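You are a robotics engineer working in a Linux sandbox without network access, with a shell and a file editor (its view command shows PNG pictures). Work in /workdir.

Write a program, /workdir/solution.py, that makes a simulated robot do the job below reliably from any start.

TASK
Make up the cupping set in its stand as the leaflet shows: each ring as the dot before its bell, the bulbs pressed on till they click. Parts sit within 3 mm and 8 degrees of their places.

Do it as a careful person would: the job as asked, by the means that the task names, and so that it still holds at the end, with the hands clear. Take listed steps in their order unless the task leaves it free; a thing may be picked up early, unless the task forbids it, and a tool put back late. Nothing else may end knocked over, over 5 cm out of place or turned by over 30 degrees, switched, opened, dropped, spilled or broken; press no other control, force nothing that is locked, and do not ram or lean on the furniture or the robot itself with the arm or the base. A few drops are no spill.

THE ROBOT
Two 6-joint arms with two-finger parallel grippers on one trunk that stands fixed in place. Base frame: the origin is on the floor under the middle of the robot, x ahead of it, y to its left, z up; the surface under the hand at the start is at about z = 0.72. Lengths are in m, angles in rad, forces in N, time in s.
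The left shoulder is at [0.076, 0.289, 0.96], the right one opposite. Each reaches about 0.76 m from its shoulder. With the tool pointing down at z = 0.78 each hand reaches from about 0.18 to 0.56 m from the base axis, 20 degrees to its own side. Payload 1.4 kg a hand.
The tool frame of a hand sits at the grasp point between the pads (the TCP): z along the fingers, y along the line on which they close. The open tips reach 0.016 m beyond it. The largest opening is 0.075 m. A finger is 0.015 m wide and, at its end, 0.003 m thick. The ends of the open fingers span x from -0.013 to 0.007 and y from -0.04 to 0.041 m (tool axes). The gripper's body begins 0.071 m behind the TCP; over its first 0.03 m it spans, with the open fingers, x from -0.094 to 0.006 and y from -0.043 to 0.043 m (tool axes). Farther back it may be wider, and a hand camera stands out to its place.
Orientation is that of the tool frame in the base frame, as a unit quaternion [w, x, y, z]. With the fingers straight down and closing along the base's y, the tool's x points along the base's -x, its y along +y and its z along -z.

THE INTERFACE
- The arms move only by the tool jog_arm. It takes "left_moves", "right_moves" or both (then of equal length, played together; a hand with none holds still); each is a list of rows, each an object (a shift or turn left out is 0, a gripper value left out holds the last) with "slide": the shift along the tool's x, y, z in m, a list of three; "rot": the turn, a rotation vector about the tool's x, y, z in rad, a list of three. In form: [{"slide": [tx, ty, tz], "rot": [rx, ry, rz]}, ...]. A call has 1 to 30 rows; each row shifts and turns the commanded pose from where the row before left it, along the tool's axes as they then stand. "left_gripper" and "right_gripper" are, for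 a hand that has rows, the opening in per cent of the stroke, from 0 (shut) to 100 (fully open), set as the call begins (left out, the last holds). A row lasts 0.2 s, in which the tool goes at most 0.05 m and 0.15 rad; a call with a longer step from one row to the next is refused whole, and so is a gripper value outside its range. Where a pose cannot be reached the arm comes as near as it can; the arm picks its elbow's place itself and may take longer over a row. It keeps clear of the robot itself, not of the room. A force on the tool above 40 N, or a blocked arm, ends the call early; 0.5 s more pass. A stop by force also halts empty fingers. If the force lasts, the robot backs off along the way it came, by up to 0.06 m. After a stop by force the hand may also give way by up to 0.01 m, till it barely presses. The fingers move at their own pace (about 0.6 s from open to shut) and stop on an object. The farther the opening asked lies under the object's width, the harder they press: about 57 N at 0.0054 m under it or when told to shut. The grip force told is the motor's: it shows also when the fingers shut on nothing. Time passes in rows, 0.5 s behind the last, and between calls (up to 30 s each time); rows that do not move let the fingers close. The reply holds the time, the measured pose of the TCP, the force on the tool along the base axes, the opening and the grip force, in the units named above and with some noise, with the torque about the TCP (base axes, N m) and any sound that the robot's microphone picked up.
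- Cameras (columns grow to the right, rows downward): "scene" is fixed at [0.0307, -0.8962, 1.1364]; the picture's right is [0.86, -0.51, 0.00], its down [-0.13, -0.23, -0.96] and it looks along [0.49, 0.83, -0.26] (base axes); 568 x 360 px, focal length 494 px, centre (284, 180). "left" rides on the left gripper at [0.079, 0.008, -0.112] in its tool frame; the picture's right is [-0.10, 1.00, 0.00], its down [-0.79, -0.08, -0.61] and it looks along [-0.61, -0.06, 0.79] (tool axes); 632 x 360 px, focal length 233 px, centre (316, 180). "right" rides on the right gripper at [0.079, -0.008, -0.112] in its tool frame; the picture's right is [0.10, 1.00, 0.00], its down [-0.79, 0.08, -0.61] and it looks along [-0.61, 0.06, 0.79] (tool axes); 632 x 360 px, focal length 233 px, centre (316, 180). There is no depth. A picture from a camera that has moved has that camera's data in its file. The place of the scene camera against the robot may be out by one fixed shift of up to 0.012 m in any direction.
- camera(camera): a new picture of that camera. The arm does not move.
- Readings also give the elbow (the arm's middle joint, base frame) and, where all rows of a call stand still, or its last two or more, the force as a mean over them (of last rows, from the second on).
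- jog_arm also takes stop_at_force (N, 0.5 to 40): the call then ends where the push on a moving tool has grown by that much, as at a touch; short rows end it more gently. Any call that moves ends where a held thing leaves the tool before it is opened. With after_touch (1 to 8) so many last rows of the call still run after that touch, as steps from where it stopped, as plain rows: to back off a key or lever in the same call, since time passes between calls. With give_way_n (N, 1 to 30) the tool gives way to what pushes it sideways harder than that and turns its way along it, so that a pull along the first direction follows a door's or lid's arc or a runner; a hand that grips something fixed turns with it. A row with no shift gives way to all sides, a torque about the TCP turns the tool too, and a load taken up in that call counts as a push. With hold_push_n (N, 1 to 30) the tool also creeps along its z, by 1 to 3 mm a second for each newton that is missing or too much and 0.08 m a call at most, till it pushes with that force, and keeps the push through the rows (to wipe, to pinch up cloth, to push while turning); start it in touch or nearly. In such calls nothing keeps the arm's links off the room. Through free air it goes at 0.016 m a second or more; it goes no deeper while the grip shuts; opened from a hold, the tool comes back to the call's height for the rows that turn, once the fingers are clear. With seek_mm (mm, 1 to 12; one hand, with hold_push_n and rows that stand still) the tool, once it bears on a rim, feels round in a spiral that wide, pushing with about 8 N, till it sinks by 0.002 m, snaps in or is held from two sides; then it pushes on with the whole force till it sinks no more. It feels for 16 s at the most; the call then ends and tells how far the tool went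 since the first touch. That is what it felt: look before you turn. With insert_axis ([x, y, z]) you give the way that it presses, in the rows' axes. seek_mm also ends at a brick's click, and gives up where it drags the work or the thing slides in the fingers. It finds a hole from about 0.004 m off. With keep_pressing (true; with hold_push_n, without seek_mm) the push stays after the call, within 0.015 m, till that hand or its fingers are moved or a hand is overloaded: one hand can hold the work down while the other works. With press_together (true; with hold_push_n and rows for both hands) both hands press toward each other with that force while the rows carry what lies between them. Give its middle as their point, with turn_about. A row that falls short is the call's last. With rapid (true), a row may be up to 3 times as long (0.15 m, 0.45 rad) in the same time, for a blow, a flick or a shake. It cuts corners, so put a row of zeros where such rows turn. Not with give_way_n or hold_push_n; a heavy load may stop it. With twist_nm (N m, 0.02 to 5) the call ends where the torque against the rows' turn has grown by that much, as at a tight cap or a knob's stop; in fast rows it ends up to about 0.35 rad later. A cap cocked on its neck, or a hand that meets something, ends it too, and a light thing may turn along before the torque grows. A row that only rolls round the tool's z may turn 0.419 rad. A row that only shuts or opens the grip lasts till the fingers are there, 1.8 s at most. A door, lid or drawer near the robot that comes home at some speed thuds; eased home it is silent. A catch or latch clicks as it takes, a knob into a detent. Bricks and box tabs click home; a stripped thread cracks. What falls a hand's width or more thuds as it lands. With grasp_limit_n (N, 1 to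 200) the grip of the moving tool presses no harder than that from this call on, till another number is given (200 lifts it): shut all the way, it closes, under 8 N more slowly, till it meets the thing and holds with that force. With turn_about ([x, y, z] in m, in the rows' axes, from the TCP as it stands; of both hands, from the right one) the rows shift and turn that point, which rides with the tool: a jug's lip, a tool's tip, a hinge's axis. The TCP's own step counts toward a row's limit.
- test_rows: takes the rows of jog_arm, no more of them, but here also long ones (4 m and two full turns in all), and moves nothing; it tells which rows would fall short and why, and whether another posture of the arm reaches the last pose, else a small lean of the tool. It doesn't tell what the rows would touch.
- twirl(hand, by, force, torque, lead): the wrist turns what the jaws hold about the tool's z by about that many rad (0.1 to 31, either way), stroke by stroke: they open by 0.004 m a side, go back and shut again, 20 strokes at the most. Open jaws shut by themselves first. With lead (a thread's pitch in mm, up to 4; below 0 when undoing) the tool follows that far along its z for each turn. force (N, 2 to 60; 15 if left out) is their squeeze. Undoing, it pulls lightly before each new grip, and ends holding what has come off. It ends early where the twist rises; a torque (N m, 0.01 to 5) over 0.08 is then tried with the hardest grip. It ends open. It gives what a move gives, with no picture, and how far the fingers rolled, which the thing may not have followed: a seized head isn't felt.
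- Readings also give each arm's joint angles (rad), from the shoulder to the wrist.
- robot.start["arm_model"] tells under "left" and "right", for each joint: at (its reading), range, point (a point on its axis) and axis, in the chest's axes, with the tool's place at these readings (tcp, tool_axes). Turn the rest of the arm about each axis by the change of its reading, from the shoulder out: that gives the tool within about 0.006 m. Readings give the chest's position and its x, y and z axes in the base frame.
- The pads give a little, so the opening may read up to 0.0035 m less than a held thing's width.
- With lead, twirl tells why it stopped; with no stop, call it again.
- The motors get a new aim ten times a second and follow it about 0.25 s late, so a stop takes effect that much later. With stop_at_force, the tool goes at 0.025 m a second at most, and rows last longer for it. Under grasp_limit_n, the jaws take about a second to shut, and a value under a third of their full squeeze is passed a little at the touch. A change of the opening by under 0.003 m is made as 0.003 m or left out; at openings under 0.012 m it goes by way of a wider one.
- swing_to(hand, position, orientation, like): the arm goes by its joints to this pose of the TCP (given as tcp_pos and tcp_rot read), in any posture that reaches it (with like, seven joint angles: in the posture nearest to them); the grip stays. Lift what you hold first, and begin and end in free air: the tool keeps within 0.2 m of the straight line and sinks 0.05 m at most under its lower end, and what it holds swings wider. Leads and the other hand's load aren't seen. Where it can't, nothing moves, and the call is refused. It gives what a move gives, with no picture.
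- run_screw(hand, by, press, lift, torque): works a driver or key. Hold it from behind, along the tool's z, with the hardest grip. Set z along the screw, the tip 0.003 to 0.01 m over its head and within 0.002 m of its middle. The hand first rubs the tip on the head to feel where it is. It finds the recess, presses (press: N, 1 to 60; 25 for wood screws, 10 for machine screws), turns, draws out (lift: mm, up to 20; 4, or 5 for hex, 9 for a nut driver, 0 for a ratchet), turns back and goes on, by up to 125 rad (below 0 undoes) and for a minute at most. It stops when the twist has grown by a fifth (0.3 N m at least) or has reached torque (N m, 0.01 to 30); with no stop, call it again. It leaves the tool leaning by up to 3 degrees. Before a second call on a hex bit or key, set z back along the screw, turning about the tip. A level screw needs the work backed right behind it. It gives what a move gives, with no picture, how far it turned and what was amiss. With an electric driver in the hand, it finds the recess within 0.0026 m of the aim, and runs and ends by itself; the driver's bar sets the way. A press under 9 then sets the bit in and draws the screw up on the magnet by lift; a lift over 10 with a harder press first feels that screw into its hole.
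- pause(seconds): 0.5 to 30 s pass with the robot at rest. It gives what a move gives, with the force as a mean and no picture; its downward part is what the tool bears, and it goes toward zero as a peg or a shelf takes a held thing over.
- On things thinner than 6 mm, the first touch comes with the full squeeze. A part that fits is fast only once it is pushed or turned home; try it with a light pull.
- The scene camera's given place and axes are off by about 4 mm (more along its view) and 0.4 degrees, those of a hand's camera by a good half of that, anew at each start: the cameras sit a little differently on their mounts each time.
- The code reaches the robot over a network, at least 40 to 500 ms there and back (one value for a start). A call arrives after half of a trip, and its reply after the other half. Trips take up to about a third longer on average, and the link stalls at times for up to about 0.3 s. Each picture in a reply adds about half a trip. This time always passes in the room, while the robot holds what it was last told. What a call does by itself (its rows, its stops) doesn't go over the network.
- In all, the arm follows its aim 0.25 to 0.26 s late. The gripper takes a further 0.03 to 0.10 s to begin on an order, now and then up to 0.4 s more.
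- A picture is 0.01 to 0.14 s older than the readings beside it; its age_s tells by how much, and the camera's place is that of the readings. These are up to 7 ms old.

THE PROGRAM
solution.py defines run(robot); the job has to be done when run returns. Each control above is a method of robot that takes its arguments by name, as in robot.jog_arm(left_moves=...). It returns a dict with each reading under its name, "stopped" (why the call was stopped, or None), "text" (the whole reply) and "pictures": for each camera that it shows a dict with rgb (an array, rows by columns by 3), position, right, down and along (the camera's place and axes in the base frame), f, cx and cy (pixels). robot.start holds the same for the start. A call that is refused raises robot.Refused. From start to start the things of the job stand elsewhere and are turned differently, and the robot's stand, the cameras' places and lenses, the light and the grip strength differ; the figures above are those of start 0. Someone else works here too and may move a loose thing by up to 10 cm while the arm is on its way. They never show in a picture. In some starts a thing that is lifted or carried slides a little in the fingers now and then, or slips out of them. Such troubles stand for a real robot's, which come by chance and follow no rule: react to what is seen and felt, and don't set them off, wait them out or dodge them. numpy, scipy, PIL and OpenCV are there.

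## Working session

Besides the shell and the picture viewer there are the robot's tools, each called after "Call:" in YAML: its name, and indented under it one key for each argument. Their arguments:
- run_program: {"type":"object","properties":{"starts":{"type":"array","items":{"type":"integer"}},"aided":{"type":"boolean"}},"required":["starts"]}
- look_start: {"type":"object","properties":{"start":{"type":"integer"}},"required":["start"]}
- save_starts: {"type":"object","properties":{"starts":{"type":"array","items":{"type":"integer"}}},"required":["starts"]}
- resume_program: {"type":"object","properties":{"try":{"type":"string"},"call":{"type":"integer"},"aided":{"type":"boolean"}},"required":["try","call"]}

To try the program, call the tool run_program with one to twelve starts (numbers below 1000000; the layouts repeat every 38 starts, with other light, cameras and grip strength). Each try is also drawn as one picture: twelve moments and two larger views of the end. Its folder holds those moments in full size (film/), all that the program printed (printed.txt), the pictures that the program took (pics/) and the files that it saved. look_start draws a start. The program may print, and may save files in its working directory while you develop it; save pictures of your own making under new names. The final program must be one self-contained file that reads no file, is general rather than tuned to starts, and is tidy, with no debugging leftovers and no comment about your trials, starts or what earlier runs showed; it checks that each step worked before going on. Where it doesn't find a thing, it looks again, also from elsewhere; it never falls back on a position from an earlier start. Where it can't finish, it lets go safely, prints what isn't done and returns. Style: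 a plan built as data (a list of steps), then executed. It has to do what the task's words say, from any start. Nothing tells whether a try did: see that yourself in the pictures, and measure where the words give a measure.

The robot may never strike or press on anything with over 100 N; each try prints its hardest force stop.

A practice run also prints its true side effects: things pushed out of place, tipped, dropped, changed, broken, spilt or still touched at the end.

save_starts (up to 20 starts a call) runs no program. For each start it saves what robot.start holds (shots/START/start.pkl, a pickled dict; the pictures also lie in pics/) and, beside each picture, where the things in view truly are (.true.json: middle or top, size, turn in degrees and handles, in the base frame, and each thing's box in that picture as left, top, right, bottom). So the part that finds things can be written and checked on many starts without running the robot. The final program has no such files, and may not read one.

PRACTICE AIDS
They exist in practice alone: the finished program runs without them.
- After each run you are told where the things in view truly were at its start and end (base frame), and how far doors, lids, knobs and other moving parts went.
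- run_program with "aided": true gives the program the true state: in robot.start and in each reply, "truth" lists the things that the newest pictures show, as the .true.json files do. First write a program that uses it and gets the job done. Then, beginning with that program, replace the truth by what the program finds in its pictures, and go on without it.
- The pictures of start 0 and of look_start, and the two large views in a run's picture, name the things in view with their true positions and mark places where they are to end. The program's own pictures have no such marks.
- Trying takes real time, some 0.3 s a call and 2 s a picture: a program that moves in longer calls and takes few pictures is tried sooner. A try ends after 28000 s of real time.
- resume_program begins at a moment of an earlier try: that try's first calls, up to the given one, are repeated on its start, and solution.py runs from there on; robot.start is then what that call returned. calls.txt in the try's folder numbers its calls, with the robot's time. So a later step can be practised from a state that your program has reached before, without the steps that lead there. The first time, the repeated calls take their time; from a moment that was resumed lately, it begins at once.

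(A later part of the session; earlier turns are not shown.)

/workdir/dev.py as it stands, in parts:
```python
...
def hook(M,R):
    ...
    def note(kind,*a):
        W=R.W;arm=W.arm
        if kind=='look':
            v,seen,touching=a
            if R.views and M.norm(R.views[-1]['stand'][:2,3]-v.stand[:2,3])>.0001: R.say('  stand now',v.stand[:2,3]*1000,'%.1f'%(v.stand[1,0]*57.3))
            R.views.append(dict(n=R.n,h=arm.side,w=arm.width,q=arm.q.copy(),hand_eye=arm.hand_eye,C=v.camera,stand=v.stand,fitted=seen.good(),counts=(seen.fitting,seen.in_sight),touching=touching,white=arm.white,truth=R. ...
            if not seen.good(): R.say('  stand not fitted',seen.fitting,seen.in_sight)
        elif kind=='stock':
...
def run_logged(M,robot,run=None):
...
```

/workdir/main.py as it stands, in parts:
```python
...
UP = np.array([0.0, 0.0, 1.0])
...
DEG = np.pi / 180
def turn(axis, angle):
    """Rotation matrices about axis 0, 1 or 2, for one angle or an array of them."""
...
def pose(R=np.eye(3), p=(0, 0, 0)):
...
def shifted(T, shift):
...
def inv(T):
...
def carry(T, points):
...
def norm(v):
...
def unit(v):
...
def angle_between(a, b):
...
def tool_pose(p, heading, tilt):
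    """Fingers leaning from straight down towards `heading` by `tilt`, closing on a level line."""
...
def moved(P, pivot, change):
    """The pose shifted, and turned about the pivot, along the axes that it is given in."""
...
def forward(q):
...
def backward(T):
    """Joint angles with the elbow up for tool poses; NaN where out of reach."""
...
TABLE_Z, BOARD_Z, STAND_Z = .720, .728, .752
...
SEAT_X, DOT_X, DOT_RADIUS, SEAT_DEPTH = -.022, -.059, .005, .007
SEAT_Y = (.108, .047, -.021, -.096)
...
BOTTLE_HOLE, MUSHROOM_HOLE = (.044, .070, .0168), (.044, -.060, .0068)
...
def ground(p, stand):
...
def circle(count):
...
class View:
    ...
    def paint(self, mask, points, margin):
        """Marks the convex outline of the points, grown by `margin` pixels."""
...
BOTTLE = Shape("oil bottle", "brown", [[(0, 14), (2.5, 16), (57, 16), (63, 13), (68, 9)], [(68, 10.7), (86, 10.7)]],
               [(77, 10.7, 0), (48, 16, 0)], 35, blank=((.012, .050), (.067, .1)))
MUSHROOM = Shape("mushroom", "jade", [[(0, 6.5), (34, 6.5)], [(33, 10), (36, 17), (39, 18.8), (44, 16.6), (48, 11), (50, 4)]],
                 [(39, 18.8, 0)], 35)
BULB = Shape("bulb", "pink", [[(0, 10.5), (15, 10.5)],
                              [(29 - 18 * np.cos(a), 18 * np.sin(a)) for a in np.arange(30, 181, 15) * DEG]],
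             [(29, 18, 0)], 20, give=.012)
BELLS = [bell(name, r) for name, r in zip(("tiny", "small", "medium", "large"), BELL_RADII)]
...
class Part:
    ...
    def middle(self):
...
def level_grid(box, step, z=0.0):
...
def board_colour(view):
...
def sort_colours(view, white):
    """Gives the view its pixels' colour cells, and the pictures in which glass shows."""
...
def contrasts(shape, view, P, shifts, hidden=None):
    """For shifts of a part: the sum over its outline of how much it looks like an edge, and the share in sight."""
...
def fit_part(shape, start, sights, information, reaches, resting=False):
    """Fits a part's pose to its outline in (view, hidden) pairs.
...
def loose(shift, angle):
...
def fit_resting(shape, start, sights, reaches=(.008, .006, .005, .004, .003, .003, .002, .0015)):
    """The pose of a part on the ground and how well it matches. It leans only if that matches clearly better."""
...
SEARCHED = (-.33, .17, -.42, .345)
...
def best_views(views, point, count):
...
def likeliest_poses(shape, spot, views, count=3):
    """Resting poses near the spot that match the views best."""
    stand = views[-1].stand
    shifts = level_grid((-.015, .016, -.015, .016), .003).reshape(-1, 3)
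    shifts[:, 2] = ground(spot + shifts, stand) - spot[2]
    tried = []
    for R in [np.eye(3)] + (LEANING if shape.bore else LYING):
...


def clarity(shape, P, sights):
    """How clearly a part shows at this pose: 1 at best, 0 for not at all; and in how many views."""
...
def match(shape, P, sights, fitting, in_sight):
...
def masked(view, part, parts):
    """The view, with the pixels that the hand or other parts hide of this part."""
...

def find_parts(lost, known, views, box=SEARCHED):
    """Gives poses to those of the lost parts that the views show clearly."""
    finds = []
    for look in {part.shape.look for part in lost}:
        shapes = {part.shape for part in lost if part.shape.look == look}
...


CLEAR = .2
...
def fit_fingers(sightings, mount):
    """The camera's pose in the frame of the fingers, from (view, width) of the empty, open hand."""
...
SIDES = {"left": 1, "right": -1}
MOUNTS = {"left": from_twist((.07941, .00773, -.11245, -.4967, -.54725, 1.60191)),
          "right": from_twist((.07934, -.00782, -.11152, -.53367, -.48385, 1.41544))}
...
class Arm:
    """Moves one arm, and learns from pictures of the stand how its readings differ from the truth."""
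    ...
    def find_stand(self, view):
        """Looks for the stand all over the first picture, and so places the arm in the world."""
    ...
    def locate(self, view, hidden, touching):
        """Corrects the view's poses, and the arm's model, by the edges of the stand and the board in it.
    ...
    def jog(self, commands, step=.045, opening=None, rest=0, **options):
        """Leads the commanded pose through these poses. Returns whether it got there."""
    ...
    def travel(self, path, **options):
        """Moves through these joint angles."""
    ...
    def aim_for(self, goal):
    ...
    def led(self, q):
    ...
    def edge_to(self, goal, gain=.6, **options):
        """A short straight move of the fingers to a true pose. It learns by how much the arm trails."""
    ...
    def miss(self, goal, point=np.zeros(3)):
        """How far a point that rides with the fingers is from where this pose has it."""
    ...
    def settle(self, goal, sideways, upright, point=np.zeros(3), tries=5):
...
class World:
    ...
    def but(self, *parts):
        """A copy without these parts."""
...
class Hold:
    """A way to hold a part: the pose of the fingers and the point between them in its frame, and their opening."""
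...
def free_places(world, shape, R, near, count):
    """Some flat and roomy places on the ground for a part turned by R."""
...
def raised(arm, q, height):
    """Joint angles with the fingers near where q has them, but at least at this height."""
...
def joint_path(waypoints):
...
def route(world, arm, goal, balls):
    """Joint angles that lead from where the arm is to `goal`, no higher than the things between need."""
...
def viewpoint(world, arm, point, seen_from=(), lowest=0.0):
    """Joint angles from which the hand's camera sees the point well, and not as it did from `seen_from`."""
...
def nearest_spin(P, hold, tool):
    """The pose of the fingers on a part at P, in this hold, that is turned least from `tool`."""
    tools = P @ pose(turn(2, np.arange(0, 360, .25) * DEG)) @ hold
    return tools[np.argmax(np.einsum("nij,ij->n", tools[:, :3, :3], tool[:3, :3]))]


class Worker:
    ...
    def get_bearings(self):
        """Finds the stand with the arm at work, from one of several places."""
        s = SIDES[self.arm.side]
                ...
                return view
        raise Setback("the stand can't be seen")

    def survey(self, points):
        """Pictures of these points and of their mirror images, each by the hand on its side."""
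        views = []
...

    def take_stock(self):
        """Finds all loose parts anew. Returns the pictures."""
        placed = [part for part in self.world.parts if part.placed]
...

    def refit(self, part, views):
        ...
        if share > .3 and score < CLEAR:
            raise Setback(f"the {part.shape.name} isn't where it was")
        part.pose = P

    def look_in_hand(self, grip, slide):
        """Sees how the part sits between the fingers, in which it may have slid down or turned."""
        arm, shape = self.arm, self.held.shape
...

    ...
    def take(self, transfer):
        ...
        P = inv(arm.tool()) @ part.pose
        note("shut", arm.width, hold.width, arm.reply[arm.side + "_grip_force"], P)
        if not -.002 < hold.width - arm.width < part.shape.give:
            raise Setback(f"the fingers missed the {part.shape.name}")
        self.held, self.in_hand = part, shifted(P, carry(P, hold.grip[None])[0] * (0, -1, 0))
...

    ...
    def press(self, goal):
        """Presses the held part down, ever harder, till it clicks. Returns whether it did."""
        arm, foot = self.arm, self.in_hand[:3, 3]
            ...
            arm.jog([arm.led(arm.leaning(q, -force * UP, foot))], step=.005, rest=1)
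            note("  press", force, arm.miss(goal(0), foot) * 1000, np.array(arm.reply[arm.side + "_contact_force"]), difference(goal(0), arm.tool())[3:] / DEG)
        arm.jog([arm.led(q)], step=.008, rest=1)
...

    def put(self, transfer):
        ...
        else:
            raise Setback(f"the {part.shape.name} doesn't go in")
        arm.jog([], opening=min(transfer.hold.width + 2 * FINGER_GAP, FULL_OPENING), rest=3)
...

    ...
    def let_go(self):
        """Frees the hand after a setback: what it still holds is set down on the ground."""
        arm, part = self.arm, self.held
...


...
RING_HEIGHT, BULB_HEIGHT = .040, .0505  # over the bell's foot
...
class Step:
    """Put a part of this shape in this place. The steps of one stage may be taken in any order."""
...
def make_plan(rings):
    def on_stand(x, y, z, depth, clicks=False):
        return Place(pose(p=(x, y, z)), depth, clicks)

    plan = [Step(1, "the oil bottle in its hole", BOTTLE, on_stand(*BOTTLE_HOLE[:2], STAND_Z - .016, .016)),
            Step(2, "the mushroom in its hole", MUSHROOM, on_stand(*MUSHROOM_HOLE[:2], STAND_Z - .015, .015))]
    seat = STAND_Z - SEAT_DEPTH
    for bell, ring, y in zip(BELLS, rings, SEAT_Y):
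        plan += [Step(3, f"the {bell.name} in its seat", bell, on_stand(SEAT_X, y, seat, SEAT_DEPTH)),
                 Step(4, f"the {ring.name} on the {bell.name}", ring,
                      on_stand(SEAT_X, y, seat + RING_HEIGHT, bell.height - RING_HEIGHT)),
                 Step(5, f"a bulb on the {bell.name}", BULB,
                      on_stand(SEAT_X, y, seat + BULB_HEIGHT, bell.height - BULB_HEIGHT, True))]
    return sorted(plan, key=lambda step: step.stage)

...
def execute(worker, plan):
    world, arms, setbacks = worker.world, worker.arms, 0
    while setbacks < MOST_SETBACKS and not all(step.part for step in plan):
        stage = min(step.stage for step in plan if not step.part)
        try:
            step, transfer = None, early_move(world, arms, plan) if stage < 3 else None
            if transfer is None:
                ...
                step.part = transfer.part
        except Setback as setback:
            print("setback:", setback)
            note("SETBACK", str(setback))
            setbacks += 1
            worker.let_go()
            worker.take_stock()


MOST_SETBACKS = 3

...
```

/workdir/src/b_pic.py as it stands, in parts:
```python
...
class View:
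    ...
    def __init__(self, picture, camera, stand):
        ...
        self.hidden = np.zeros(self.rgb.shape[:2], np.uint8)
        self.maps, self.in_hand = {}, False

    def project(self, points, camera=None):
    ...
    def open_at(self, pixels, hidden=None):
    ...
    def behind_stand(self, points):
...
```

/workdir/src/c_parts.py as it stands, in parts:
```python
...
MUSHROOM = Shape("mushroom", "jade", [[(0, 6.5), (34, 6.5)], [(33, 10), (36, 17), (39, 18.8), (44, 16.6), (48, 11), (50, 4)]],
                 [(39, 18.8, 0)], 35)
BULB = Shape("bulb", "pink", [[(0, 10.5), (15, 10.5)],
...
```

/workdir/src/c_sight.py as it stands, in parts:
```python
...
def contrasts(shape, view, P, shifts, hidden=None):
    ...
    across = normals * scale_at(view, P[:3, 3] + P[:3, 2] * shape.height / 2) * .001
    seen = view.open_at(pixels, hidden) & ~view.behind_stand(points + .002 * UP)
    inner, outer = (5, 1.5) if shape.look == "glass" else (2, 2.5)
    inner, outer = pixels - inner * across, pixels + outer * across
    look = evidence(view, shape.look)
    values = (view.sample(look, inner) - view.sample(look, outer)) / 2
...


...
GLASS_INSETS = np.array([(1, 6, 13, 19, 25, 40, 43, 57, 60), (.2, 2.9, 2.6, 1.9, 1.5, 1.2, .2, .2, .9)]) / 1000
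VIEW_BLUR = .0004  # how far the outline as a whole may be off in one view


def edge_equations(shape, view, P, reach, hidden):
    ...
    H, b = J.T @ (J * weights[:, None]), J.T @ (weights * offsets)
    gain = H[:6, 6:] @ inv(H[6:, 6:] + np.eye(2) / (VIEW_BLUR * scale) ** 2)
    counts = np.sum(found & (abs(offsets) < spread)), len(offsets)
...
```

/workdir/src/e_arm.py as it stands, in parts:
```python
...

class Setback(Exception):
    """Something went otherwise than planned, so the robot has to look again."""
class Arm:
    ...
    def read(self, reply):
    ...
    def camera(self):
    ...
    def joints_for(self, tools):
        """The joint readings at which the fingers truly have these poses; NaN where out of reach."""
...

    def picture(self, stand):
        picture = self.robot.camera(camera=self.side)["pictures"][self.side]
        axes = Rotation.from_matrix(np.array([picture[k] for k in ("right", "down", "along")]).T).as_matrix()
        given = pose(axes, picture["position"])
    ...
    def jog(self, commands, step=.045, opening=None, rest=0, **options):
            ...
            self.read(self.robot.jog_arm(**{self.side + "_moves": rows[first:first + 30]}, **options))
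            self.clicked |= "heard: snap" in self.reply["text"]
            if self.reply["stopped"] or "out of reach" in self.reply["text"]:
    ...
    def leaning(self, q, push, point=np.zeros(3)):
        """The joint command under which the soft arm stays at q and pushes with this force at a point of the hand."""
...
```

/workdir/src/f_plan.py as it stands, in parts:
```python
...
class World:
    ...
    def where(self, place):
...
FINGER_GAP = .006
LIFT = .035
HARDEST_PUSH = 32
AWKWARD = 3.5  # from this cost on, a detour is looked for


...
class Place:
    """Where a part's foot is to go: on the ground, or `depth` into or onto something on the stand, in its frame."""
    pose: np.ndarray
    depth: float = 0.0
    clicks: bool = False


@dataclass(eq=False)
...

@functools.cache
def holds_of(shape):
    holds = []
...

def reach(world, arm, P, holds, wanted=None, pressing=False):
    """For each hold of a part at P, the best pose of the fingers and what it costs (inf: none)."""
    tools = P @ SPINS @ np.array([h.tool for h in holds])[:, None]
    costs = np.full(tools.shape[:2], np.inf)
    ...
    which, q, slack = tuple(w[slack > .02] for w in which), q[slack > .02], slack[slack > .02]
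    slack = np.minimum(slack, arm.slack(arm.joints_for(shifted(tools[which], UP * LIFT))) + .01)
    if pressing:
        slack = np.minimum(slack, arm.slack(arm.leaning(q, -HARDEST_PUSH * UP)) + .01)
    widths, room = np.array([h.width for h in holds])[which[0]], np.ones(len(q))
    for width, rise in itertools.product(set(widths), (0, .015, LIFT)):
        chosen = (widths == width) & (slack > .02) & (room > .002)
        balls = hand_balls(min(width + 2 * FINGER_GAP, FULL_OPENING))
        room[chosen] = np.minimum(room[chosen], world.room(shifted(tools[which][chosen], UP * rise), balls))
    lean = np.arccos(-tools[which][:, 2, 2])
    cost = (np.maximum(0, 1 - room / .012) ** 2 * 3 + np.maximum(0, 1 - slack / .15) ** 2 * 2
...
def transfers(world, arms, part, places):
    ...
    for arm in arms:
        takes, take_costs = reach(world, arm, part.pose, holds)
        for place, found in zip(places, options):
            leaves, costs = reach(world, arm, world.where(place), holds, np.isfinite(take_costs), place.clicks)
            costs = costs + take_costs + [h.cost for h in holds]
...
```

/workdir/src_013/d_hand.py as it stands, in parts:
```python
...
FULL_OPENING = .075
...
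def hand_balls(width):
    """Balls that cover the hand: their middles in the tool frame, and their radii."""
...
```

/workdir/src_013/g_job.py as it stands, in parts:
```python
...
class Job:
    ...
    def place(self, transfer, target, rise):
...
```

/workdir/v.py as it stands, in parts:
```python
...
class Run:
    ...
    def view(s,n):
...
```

```bash
cd /workdir && cp -r src src_020 && python - <<'E'
import re
def sub(f,a,b,n=1):
    s=open(f).read(); assert s.count(a)>=1,(f,a); open(f,'w').write(s.replace(a,b) if n==0 else s.replace(a,b,n))
# views: blur per view, no in_hand frame
sub('src/b_pic.py',"        self.maps, self.in_hand = {}, False\n","        self.maps = {}\n        self.blur = .0004  # how far an outline as a whole may be off in it\n")
sub('src/c_sight.py',"VIEW_BLUR = .0004  # how far the outline as a whole may be off in one view\n","")
sub('src/c_sight.py',"(VIEW_BLUR * scale)","(view.blur * scale)")
sub('src/c_sight.py',"""    seen = view.open_at(pixels, hidden)
    if not view.in_hand:
        seen &= ~view.behind_stand(points + .002 * UP)
""","""    seen = view.open_at(pixels, hidden) & ~view.behind_stand(points + .002 * UP)
""")
sub('src/c_parts.py',"[(39, 18.8, 0)], 35)","[(39, 18.8, 0)], 50)")
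# planner: tipped poses
sub('src/f_plan.py',"""    depth: float = 0.0
    clicks: bool = False
""","""    depth: float = 0.0
    hole: bool = False
    clicks: bool = False
""")
sub('src/f_plan.py',"HARDEST_PUSH = 32\n","HARDEST_PUSH = 32\nTIP, BEYOND = 7 * DEG, .004  # how a part lands at a hole\n")
sub('src/f_plan.py','''def reach(world, arm, P, holds, wanted=None, pressing=False):
    """For each hold of a part at P, the best pose of the fingers and what it costs (inf: none)."""
''','''def towards_camera(tools):
    """The level direction in the plane of the fingers that points to the camera's side."""
    return np.cross(UP, unit(tools[..., :3, 1] * (1, 1, 0)))


def tipped(tools, foot, beyond):
    """The fingers' poses turned about a part's foot, so that its low edge is on the camera's side, and moved away."""
    back = towards_camera(tools)
    R = Rotation.from_rotvec(TIP * np.cross(UP, back)).as_matrix()
    return pose(R, foot - R @ foot - beyond * back) @ tools


def reach(world, arm, place, holds, wanted=None):
    """For each hold of a part in this place, the best pose of the fingers and what it costs (inf: none)."""
    P = world.where(place)
''')
sub('src/f_plan.py','''    slack = np.minimum(slack, arm.slack(arm.joints_for(shifted(tools[which], UP * LIFT))) + .01)
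    if pressing:
        slack = np.minimum(slack, arm.slack(arm.leaning(q, -HARDEST_PUSH * UP)) + .01)
    widths, room = np.array([h.width for h in holds])[which[0]], np.ones(len(q))
    for width, rise in itertools.product(set(widths), (0, .015, LIFT)):
        chosen = (widths == width) & (slack > .02) & (room > .002)
        balls = hand_balls(min(width + 2 * FINGER_GAP, FULL_OPENING))
        room[chosen] = np.minimum(room[chosen], world.room(shifted(tools[which][chosen], UP * rise), balls))
''','''    if not len(q):
        return tools[:, 0], costs[:, 0]
    on_way = [shifted(tools[which], UP * rise) for rise in (0, .015, LIFT)]
    if place.hole:
        on_way.append(shifted(tipped(tools[which], P[:3, 3], BEYOND), UP * (place.depth + .002)))
    for poses in on_way[2:]:
        slack = np.minimum(slack, arm.slack(arm.joints_for(poses)) + .01)
    if place.clicks:
        slack = np.minimum(slack, arm.slack(arm.leaning(q, -HARDEST_PUSH * UP)) + .01)
    widths, room = np.array([h.width for h in holds])[which[0]], np.ones(len(q))
    for width, poses in itertools.product(set(widths), on_way):
        chosen = (widths == width) & (slack > .02) & (room > .002)
        room[chosen] = np.minimum(room[chosen], world.room(poses[chosen], hand_balls(opening_for(width))))
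''')
sub('src/f_plan.py','''@functools.cache
def holds_of''','''def opening_for(width):
    return min(width + 2 * FINGER_GAP, FULL_OPENING)


@functools.cache
def holds_of''')
sub('src/f_plan.py',"reach(world, arm, part.pose, holds)","reach(world, arm, Place(part.pose), holds)")
sub('src/f_plan.py',"reach(world, arm, world.where(place), holds, np.isfinite(take_costs), place.clicks)","reach(world, arm, place, holds, np.isfinite(take_costs))")
sub('src/e_arm.py' if 'def picture' in open('src/e_arm.py').read() else 'src/d_hand.py',"""        picture = self.robot.camera(camera=self.side)["pictures"][self.side]
""","""        reply = self.robot.camera(camera=self.side)
        picture = reply["pictures"][self.side]
        self.clicked |= CLICK in reply["text"]
""")
sub('src/e_arm.py','''self.clicked |= "heard: snap" in self.reply["text"]''','''self.clicked |= CLICK in self.reply["text"]''')
sub('src/e_arm.py','''class Setback(Exception):''','''CLICK = "snap"  # what the microphone tells of a bulb that goes home


class Setback(Exception):''')
E
grep -rh "heard" runs/018_start1/calls.txt runs/018_start*/out.txt | sort | uniq -c | sort -rn | cut -c1-150 | head -5; grep -h "  call " runs/0{13,18,19,20}_start*/out.txt | cut -d' ' -f5- | cut -c1-110 | sed 's/[0-9.]\+/N/g' | sort | uniq -c | sort -rn | head -20
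```

```text
      1 712 1201s   call heard: snap
      1 494 780s   call heard: snap
     84 call jog_arm None stops so far: N, the hardest at N N
      7 call jog_arm None the left tool went since the first touch: [N, -N, -N]
      6 call the left tool went since the first touch: [N, -N, -N]
      4 call the left tool went since the first touch: [-N, -N, -N]
      3 call the right tool went since the first touch: [N, N, -N]
      3 call the right tool went since the first touch: [-N, -N, -N]
      3 call jog_arm None the right tool went since the first touch: [N, N, -N]
      2 call jog_arm stopped in row N (right hand): it sank and bears again, or is held from two sides; the commanded 
      2 call jog_arm stopped in row N (left hand): the held thing left the tool; the commanded pose is now the measure
      2 call jog_arm None the right tool went since the first touch: [N, -N, N]
      2 call jog_arm None the right tool went since the first touch: [N, -N, -N]
      2 call jog_arm None the left tool went since the first touch: [N, N, N]
      2 call jog_arm None the left tool went since the first touch: [N, -N, N]
      2 call jog_arm None the left tool went since the first touch: [-N, -N, N]
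      2 call jog_arm None right hand out of reach, approached as far as the arm can: row N (row N: joint N at its end 
      2 call heard: snap
      1 call the right tool went since the first touch: [N, -N, -N]
      1 call stopped in row N (right hand): it sank and bears again, or is held from two sides; the commanded pose is 
      1 call stopped in row N (left hand): the force on the tool passed its limit at N N (the readings are from after
      1 call stopped in row N (left hand): the arm was blocked; the commanded pose is now the measured one
```

```bash
cd /workdir && cat > src/g_job.py <<'E'
# ---------------------------------------------------------------- looking, taking and putting

SURVEYS = (((-.04, .03), (-.21, .09), (-.16, .27), (.02, .24), (.11, .17), (.11, .04)),  # for the left hand
           ((-.28, .04), (-.28, .22), (-.12, .13), (-.04, .32), (.08, .30), (.06, .09)))
ABOVE_ALL = .87
# Shifts towards the camera's side and across its view, by which a place is felt for.
TRIES = np.array([(0, 0), (0, 0), (0, 1), (0, -1), (-1, 0), (1, 0), (0, 0), (-2, 0), (2, 0)]) * .0015
# How far a part may have slid down between the fingers, and turned.
SLIPS = [(slide, angle * DEG) for slide in (0, .005, .011) for angle in (0, -9, 9, -20, 20)]
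PRESSING_SQUEEZE = 45
SEATED = .0035


def note(*words):
    pass


def nearest_spin(P, hold, tool):
    """The pose of the fingers on a part at P, in this hold, that is turned least from `tool`."""
    tools = P @ pose(turn(2, np.arange(0, 360, .25) * DEG)) @ hold
    return tools[np.argmax(np.einsum("nij,ij->n", tools[:, :3, :3], tool[:3, :3]))]


class Worker:
    def __init__(self, robot):
        self.world = World()
        self.arms = [Arm(robot, side) for side in SIDES]
        self.arm = self.arms[0]  # the one at work; the other is parked
        self.held = self.hold = self.in_hand = None
        self.wary = True  # whether any part that isn't in its place is a reason to look at all of them again
        for arm in self.arms:
            arm.travel(joint_path([arm.q, self.rest(arm)]))

    # -- getting about

    @staticmethod
    def rest(arm):
        return backward(tool_pose((.22, .11 * SIDES[arm.side], .01), 0, .15))

    def go(self, q, **options):
        arm = self.arm
        points, radii = hand_balls(max(arm.width, options.get("opening", 0)))
        if self.held:
            own, own_radii = self.held.shape.balls()
            points, radii = np.vstack([points, carry(self.in_hand, own)]), np.r_[radii, own_radii]
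        path = joint_path([arm.q, q]) if arm.base is None else route(self.world.but(self.held), arm, q, (points, radii))
        arm.travel(path, rest=1, **options)

    def use(self, arm):
        if arm is not self.arm:
            self.go(self.rest(self.arm))
            self.arm = arm

    def lift(self, height):
        self.arm.lead = np.zeros(6)
        q = raised(self.arm, self.arm.q, self.arm.tool()[2, 3] + height)
        self.arm.jog([forward(q)], step=.012, rest=1)

    # -- looking

    def look(self, touching=False):
        arm, world = self.arm, self.world
        view = arm.picture(world.stand)
        if arm.base is None and not arm.find_stand(view):
            return None
        if self.held:
            self.held.pose = arm.tool() @ self.in_hand
        hidden = view.hidden.copy()
        for part in world.but().parts:
            for skin in part.shape.skins:
                view.paint(hidden, carry(part.pose, skin), 4)
        seen = arm.locate(view, hidden, touching)
        for part in world.parts:
            if part.placed:
                part.pose = view.stand @ inv(world.stand) @ part.pose
        world.stand = view.stand
        white = board_colour(view)
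        if white is not None:
            arm.white = white if arm.white is None else .8 * arm.white + .2 * white
        sort_colours(view, arm.white if arm.white is not None else (240, 222, 190))
        note("look", view, seen, touching)
        return view

    def look_at(self, point, views=(), lowest=0.0, opening=0.0):
        """A picture of a point, unlike the given ones; none if the arm at work can't get a view of it."""
        q = viewpoint(self.world, self.arm, point, [view.camera[:3, 3] for view in views], lowest)
        if q is None:
            return []
        self.go(q, opening=opening)
        return [self.look()]

    def get_bearings(self):
        """Finds the stand with the arm at work, from one of several places."""
        s = SIDES[self.arm.side]
        for x, y, heading, tilt in ((.32, -.2, -.2, .4), (.3, -.22, -.5, .45), (.36, -.15, -.1, .5), (.3, -.1, -.3, .3)):
            self.go(backward(tool_pose((x, y * s, .01), heading * s, tilt)), opening=0)
            view = self.look()
            if view:
                return view
        raise Setback("the stand can't be seen")

    def survey(self, points):
        """Pictures of these points and of their mirror images, each by the hand on its side."""
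        views = []
        for arm in sorted(self.arms, key=lambda a: a is not self.arm):
            self.use(arm)
            fingers, first = [], arm.base is None
            if first:
                views.append(self.get_bearings())
            for k, (x, y) in enumerate(points):
                point = np.array([x, y * SIDES[arm.side], BOARD_Z])
                new = self.look_at(point, views[-1:], ABOVE_ALL, FULL_OPENING if first and k < 3 else 0)
                views += new
                fingers += [(view, arm.width) for view in new if arm.width > .07]
            if first and fingers:
                arm.hand_eye = fit_fingers(fingers, MOUNTS[arm.side])
        return views

    def take_stock(self):
        """Finds all loose parts anew. Returns the pictures."""
        placed = [part for part in self.world.parts if part.placed]
        loose_parts = [part for part in self.world.parts if not part.placed]
        earlier = [Part(part.shape, part.pose) for part in loose_parts if part.pose is not None]
        views = []
        for points in SURVEYS:
            views += self.survey(points)
            for part in loose_parts:
                part.pose = None
            find_parts(loose_parts, placed, views, earlier)
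            note("stock", loose_parts)
            if all(part.pose is not None for part in loose_parts):
                break
        return views

    def check_loose_parts(self, view):
        """Makes sure that the loose parts which the view should show plainly are still there."""
        shifts = level_grid((-.004, .005, -.004, .005), .002).reshape(-1, 3)
        for part in self.world.but().parts:
            if self.wary and not part.placed and norm(part.middle() - view.camera[:3, 3]) < .33:
                values, shares = contrasts(part.shape, view, part.pose, shifts, masked(view, part, self.world.parts)[1])
                if shares.min() > .6 and (values / shares).max() < CLEAR:
                    self.wary = False
                    raise Setback(f"the {part.shape.name} has been moved")

    def refit(self, part, views, search=False):
        """Follows a loose part in new pictures, of which the last counts most. With `search`, it may have rolled."""
        for view in views[:-1]:
            view.blur = .002
        sights = [masked(view, part, self.world.parts) for view in views]
        P, score = fit_resting(part.shape, part.pose, sights, (.006, .005, .004, .003, .002, .0015))
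        for start in likeliest_poses(part.shape, part.middle(), views) if search else ():
            other, other_score = fit_resting(part.shape, start, sights)
            if other_score > score + .05:
                P, score = other, other_score
        clear, share = clarity(part.shape, P, sights[-1:])
        note("refit", part, P, score * 100, 100, (clear, share))
        if share > .3 and min(score, 2 * clear) < CLEAR:
            raise Setback(f"the {part.shape.name} isn't where it was")
        part.pose = P

    def look_in_hand(self, slips=SLIPS, touching=False):
        """Sees how the part sits between the fingers, in which it may have slid down or turned."""
        arm, part = self.arm, self.held
        view = self.look(touching)
        tool = arm.tool()
        part.pose = tool @ self.in_hand
        sights = [masked(view, part, self.world.parts)]
        pivot, axis = carry(part.pose, self.hold.grip[None])[0], tool[:3, 1]
        down = axis * axis[2] - UP
        ways = np.array([.002 * np.r_[down, 0, 0, 0], .05 * np.r_[np.cross(axis, part.middle() - pivot), axis]])
        spread = np.diag(np.repeat([.0005, .015], 3) ** 2) + ways.T @ ways * (len(slips) > 1)
        spread[:3, :3] -= np.outer(axis, axis) * .00045 ** 2
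        fits = []
        for slide, angle in slips:
            start = moved(part.pose, pivot, np.r_[down * slide, axis * angle])
            P, _, fitting, in_sight = fit_part(part.shape, start, sights, inv(spread), (.004, .003, .002, .0015))
            fits.append((match(part.shape, P, sights, fitting, in_sight) - .05 * bool(slide or angle), P))
        score, part.pose = max(fits, key=lambda fit: fit[0])
        self.in_hand = inv(tool) @ part.pose
        note("held", part, part.pose, score * 100, fits[0][0] * 100, clarity(part.shape, part.pose, sights))
        if self.hold.width - arm.width > part.shape.give + .004:
            raise Setback(f"the {part.shape.name} has left the fingers")

    def check_placed(self, part, place, views):
        """Whether the views show the part in its place. If it is nearby instead, it is given that pose."""
        P = part.pose = self.world.where(place)
        sights = [masked(view, part, self.world.parts) for view in views]
        starts = [P, shifted(P, UP * place.depth / 2), shifted(P, UP * place.depth)]
        starts += [moved(starts[1], P[:3, 3], np.r_[0, 0, 0, 12 * DEG * axis]) for axis in circle(4)]
        fits = []
        for k, start in enumerate(starts):
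            found, _, fitting, in_sight = fit_part(part.shape, start, sights, loose(.003, .08), (.004, .003, .002, .0015))
            fits.append((match(part.shape, found, sights, fitting, in_sight) - .06 * (k > 0), found))
        score, found = max(fits, key=lambda fit: fit[0])
        note("placed", part, found, score * 100, fits[0][0] * 100, clarity(part.shape, found, sights))
        return True

    # -- taking

    def take(self, transfer):
        """Takes the part. Returns False, with nothing taken, if it lies otherwise than was planned for."""
        part, hold, tool = transfer.part, transfer.hold, transfer.take
        self.use(transfer.arm)
        arm, planned, opening = self.arm, Part(part.shape, part.pose), opening_for(hold.width)
        views = self.look_at(part.middle(), opening=FULL_OPENING)
        if views:
            self.check_loose_parts(views[0])
            self.refit(part, views, search=True)
        if norm(part.middle() - planned.middle()) > .006 or angle_between(part.pose[:3, 2], planned.pose[:3, 2]) > .25:
            return False
        tool = nearest_spin(part.pose, hold.tool, tool)
        self.go(raised(arm, arm.joints_for(transfer.take), tool[2, 3] + .06), opening=min(opening + .01, FULL_OPENING))
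        for heights in ((LIFT,), (.02, .004)):
            for height in heights:
                arm.edge_to(shifted(tool, UP * height), step=.012, opening=opening)
            views.append(self.look())
            self.refit(part, views)
            tool = nearest_spin(part.pose, hold.tool, tool)
        arm.settle(tool, .0012, .0015)
        arm.jog([], opening=0, rest=5, grasp_limit_n=part.shape.squeeze)
        P = inv(arm.tool()) @ part.pose
        note("shut", arm.width, hold.width, arm.reply[arm.side + "_grip_force"], P)
        if not -.002 < hold.width - arm.width < part.shape.give:
            raise Setback(f"the fingers missed the {part.shape.name}")
        self.held, self.hold, self.in_hand = part, hold, shifted(P, carry(P, hold.grip[None])[0] * (0, -1, 0))
        self.look_in_hand(SLIPS[:1])
        self.lift(LIFT)
        self.look_in_hand()
        return True

    # -- putting

    def height_over(self, goal):
        return -self.arm.miss(goal(0), self.in_hand[:3, 3])[2]

    def push(self, tool, force, step=.002):
        """Leads the fingers towards a pose, and has the held part's foot push with this force."""
        arm = self.arm
        arm.jog([arm.led(arm.leaning(arm.aim_for(tool), force, self.in_hand[:3, 3]))], step=step, rest=1)
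        self.look(touching=True)

    def hover(self, tool):
        """Brings the held part to where `tool(0)` has it, as exactly as may be."""
        self.arm.edge_to(tool(.006), step=.005)
        self.look_in_hand()
        self.arm.edge_to(tool(.002), step=.005)
        self.arm.settle(tool(0), .0008, .003, self.in_hand[:3, 3], 3)

    def lower(self, goal, height):
        """Lowers the held part from over this height till it bears on something."""
        self.hover(lambda rise: goal(height + .004 + rise))
        left = aim = self.height_over(goal)
        while aim > -.003 and left - aim < .006:
            aim = max(min(left - .009, aim - .003), -.003)
            self.arm.edge_to(goal(aim), 0, step=.002, rest=1)
            left = self.height_over(goal)
        self.look(touching=True)

    def slide_in(self, goal, depth):
        """Lands the tipped part just beyond its hole, draws it back till its low edge catches, and rights it."""
        def leaning(height, beyond):
            return tipped(goal(height), carry(goal(height), self.in_hand[None, :3, 3])[0], beyond)

        radius = self.held.shape.profile[0, 1]
        self.hover(lambda rise: leaning(depth + radius * TIP + .003 + rise, BEYOND))
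        back = towards_camera(self.arm.tool()) * (2.4 if radius > .01 else 1.7)
        self.arm.edge_to(leaning(depth - .001, BEYOND), 0, step=.002)
        self.push(leaning(depth - .001, BEYOND), -.8 * UP)
        note("  landed", self.arm.miss(goal(depth), self.in_hand[:3, 3]) * 1000)
        self.push(leaning(depth - .002, 0), back - 1.2 * UP)
        note("  drawn", self.arm.miss(goal(depth), self.in_hand[:3, 3]) * 1000)
        self.push(goal(self.height_over(goal) - .001), back / 2 - 2 * UP, .003)
        for _ in range(4):
            before = self.height_over(goal)
            self.push(goal(before), -5 * UP, .004)
            note("  pushed", self.arm.miss(goal(0), self.in_hand[:3, 3]) * 1000)
            if not .002 < self.height_over(goal) < min(before - .001, depth - .003):
                break

    def press(self, goal):
        """Presses the held part down, ever harder, till it clicks."""
        arm, foot = self.arm, self.in_hand[:3, 3]
        arm.jog([], opening=0, rest=4, grasp_limit_n=PRESSING_SQUEEZE)
        q = arm.aim_for(goal(self.height_over(goal)))
        try:
            for force in range(8, HARDEST_PUSH + 1, 3):
                if not arm.clicked:
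                    arm.jog([arm.led(arm.leaning(q, -force * UP, foot))], step=.005, rest=1)
                    note("  press", force, arm.miss(goal(0), foot) * 1000, np.array(arm.reply[arm.side + "_contact_force"]), arm.width)
            arm.jog([arm.led(q)], step=.008, rest=1)
        except Setback:
            if not arm.clicked:
                raise

    def put(self, place, leave):
        arm, part = self.arm, self.held
        shift = np.zeros(3)

        def goal(height):
            return shifted(nearest_spin(self.world.where(place), inv(self.in_hand), leave), UP * height + shift)

        self.go(raised(arm, arm.joints_for(leave), leave[2, 3] + place.depth + .03), step=.035)
        self.look_in_hand()
        arm.edge_to(goal(place.depth + .016), step=.008)
        arm.clicked, stuck = False, place.depth
        for back, across in TRIES:
            shift = back * towards_camera(arm.tool()) + across * np.cross(UP, towards_camera(arm.tool()))
            if place.hole:
                self.slide_in(goal, place.depth)
            else:
                self.lower(goal, stuck)
            stuck = self.height_over(goal)
            note("  bears", arm.miss(goal(0), self.in_hand[:3, 3]) * 1000)
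            if place.clicks and stuck < .005:
                self.press(goal)
            arm.edge_to(goal(self.height_over(goal)), 0, step=.006)
            if arm.clicked if place.clicks else stuck < SEATED or not place.depth:
                break
            stuck = place.depth if place.hole else min(stuck, place.depth)
            arm.edge_to(goal(stuck + .012), 0, step=.005)
        else:
            raise Setback(f"the {part.shape.name} doesn't go in")
        arm.jog([], opening=opening_for(self.hold.width), rest=3)
        self.held, part.placed, part.pose = None, place.depth > 0, self.world.where(place)
        self.lift(LIFT)
        if not self.check_placed(part, place, [self.look()]):
            part.placed = False
        self.lift(.025)
        self.wary = True

    def carry_out(self, transfer):
        note("=====", transfer)
        if self.take(transfer):
            self.put(transfer.place, transfer.leave)

    def let_go(self):
        """Frees the hand after a setback: what it still holds is set down on the ground."""
        arm, part = self.arm, self.held
        if part and self.hold.width - arm.width < part.shape.give + .004:
            self.lift(.04)
            self.look_in_hand()
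            hold = Hold(inv(self.in_hand), self.hold.grip, self.hold.width, 0)
            options = []
            for place in free_places(self.world.but(part), part.shape, np.eye(3), part.middle(), 8):
                (leave,), (cost,) = reach(self.world.but(part), arm, place, [hold])
                options.append((cost, place, leave))
            self.put(*min(options, key=lambda option: option[0])[1:])
        else:
            self.held = None
            arm.jog([], opening=min(arm.width + .012, FULL_OPENING), rest=3)
            self.lift(.06)


E
python - <<'E'
def sub(f,a,b,n=1):
    s=open(f).read(); assert s.count(a)>=1,(f,a); open(f,'w').write(s.replace(a,b,n))
sub('src/c_sight.py','''def find_parts(lost, known, views, box=SEARCHED):
    """Gives poses to those of the lost parts that the views show clearly."""
    finds = []
''','''def find_parts(lost, known, views, earlier=(), box=SEARCHED):
    """Gives poses to those of the lost parts that the views show clearly, where they were `earlier` or elsewhere."""
    finds = []
    for part in earlier:
        sights = [masked(v, part, known) for v in best_views(views, part.middle(), 5)]
        if sights:
            P, score = fit_resting(part.shape, part.pose, sights)
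            finds.append((score, Part(part.shape, P)))
''')
sub('src/c_sight.py','''    stand = views[-1].stand
    shifts = level_grid((-.015, .016, -.015, .016), .003).reshape(-1, 3)
    shifts[:, 2] = ground(spot + shifts, stand) - spot[2]
''','''    stand = views[-1].stand
    shifts = level_grid((-.015, .016, -.015, .016), .003).reshape(-1, 3)
    shifts[:, 2] = ground(spot + shifts, stand) - ground(spot, stand)
''')
sub('src/h_steps.py','''    def on_stand(x, y, z, depth, clicks=False):
        return Place(pose(p=(x, y, z)), depth, clicks)

    plan = [Step(1, "the oil bottle in its hole", BOTTLE, on_stand(*BOTTLE_HOLE[:2], STAND_Z - .016, .016)),
            Step(2, "the mushroom in its hole", MUSHROOM, on_stand(*MUSHROOM_HOLE[:2], STAND_Z - .015, .015))]
    seat = STAND_Z - SEAT_DEPTH
    for bell, ring, y in zip(BELLS, rings, SEAT_Y):
        plan += [Step(3, f"the {bell.name} in its seat", bell, on_stand(SEAT_X, y, seat, SEAT_DEPTH)),
                 Step(4, f"the {ring.name} on the {bell.name}", ring,
                      on_stand(SEAT_X, y, seat + RING_HEIGHT, bell.height - RING_HEIGHT)),
                 Step(5, f"a bulb on the {bell.name}", BULB,
                      on_stand(SEAT_X, y, seat + BULB_HEIGHT, bell.height - BULB_HEIGHT, True))]
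''','''    def in_hole(x, y, depth):
        return Place(pose(p=(x, y, STAND_Z - depth)), depth, hole=True)

    def on_bell(bell, y, height, clicks=False):
        return Place(pose(p=(SEAT_X, y, STAND_Z - SEAT_DEPTH + height)), bell.height - height, clicks=clicks)

    plan = [Step(1, "the oil bottle in its hole", BOTTLE, in_hole(*BOTTLE_HOLE[:2], .016)),
            Step(2, "the mushroom in its hole", MUSHROOM, in_hole(*MUSHROOM_HOLE[:2], .015))]
    for bell, ring, y in zip(BELLS, rings, SEAT_Y):
        plan += [Step(3, f"the {bell.name} in its seat", bell, in_hole(SEAT_X, y, SEAT_DEPTH)),
                 Step(4, f"the {ring.name} on the {bell.name}", ring, on_bell(bell, y, RING_HEIGHT)),
                 Step(5, f"a bulb on the {bell.name}", BULB, on_bell(bell, y, BULB_HEIGHT, clicks=True))]
''')
sub('src/h_steps.py','''    world, arms, setbacks = worker.world, worker.arms, 0
    while setbacks < MOST_SETBACKS and not all(step.part for step in plan):
        stage = min(step.stage for step in plan if not step.part)
        try:
''','''    world, arms, setbacks, upset = worker.world, worker.arms, 0, False
    while setbacks < MOST_SETBACKS and not all(step.part for step in plan):
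        stage = min(step.stage for step in plan if not step.part)
        try:
            if upset:
                worker.let_go()
                worker.take_stock()
                upset = False
''')
sub('src/h_steps.py','''        except Setback as setback:
            print("setback:", setback)
            note("SETBACK", str(setback))
            setbacks += 1
            worker.let_go()
            worker.take_stock()
''','''        except (Setback, worker.arm.robot.Refused) as setback:
            note("SETBACK", str(setback))
            setbacks, upset = setbacks + 1, True
''')
sub('src/h_steps.py',"MOST_SETBACKS = 3","MOST_SETBACKS = 5")
sub('dev.py',"in_hand=W.in_hand if W.held else None,","in_hand=W.in_hand if W.held else None,grip=W.hold.grip if W.held else None,")
E
cat > solution.py <<'E'
import sys; sys.path.insert(0,'/workdir')
import main,dev
def run(robot): dev.run_logged(main,robot)
E
python build.py && python -c "import main" && cat sim.py p1.py
```

```text
# offline stand-ins for planning tests
from main import *
def bend(a,b): return Rotation.from_rotvec(unit(np.cross(a,b))*angle_between(a,b)).as_matrix()
import json,pickle,time
np.set_printoptions(precision=3,suppress=True,linewidth=170)
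def part_pose(t,shape,S):
    yaw,tilt=t['yaw']*DEG,t['tilt']*DEG
    a=np.array([np.sin(tilt)*np.cos(yaw+YAWOFF),np.sin(tilt)*np.sin(yaw+YAWOFF),np.cos(tilt)])
    return pose(bend(UP,a) if tilt else np.eye(3),np.array(t['centre'])-S-a*shape.height/2)
YAWOFF=np.pi
def layout(s):
    T={}
    for c in ['scene','left','right']:
        for t in json.load(open(f'shots/{s}/pics/000_{c}.true.json'))['things']:
            if 'centre' in t and 'yaw' in t: T[(t['name'],tuple(t['centre']))]=t
    return list(T.values())
def shape_of(n):
    if 'bell' in n: return [b for b in BELLS if b.name.split()[0]==n.split()[0]][0]
    return {'size ring':RINGS[0],'suction bulb':BULB,'glide oil bottle':BOTTLE,'jade mushroom':MUSHROOM}.get(n)
def stand_of(T):
    for t in T:
        if t['name']=='cupping stand': return np.array(t['centre'])*[1,1,0]
        if t['name']=='parts board': return np.array(t['centre'])*[1,1,0]-[.005,0,0]
STANDS={2:(56,4),3:(56,4),4:(56,-11),5:(56,9),9:(51,-11),10:(51,-1),13:(56,-6),14:(56,-1),16:(56,-11),17:(51,-1),20:(56,4),21:(51,-6),24:(56,9),26:(56,-11),28:(51,-1),29:(51,-1),31:(56,4),32:(56,-1),33:(56,-6),34:(56,-6),37:(56,4)}
def stand_at(s): return np.r_[STANDS[s%38],0]/100 if s%38 in STANDS else stand_of(layout(s%38))
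def setup(s):
    T=layout(s);S=stand_at(s);w=World()
    w.parts=[Part(shape_of(t['name']),part_pose(t,shape_of(t['name']),S)) for t in T if shape_of(t['name'])]
    class R: start=pickle.load(open(f'shots/{s}/start.pkl','rb'))
    arms=[Arm(R,h) for h in SIDES]
    for a in arms: a.base=shifted(a.home,-S)
    return w,arms,S
from sim import *
import sys
for s in map(int,sys.argv[1:]):
    w,arms,S=setup(s);out=[];t0=time.time()
    for p,r in zip([p for p in w.parts if p.shape.bore],RINGS): p.shape=r
    plan=make_plan(RINGS)
    for it in range(22):
        if all(x.part for x in plan): break
        stage=min(x.stage for x in plan if not x.part)
        try:
            step,t=None,early_move(w,arms,plan) if stage<3 else None
            if t is None: step,t=next_move(w,arms,[x for x in plan if x.stage==stage and not x.part])
        except Setback as e:
            out.append('!'+str(e));x=[x for x in plan if x.stage==stage and not x.part][0];x.part=1;continue
        l=lambda X:np.arccos(-X[2,2])/DEG
        out.append('%s%s:%s%d,%d(%.1f)'%('' if t.place.depth else '>',t.part.shape.name[:3],t.arm.side[0],l(t.take),l(t.leave),t.cost))
        t.part.pose=w.where(t.place)
        if t.place.depth: t.part.placed=True;step.part=t.part
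    print(s,len(w.parts),'%.0fs'%(time.time()-t0),' '.join(o for o in out if o[0] in '>!' or float(o.split('(')[1][:-1])>2.9),flush=True)
```

```bash
cd /workdir && nproc && free -g | head -2
```

```text
2
               total        used        free      shared  buff/cache   available
Mem:               3           0           3           0           0           3
```

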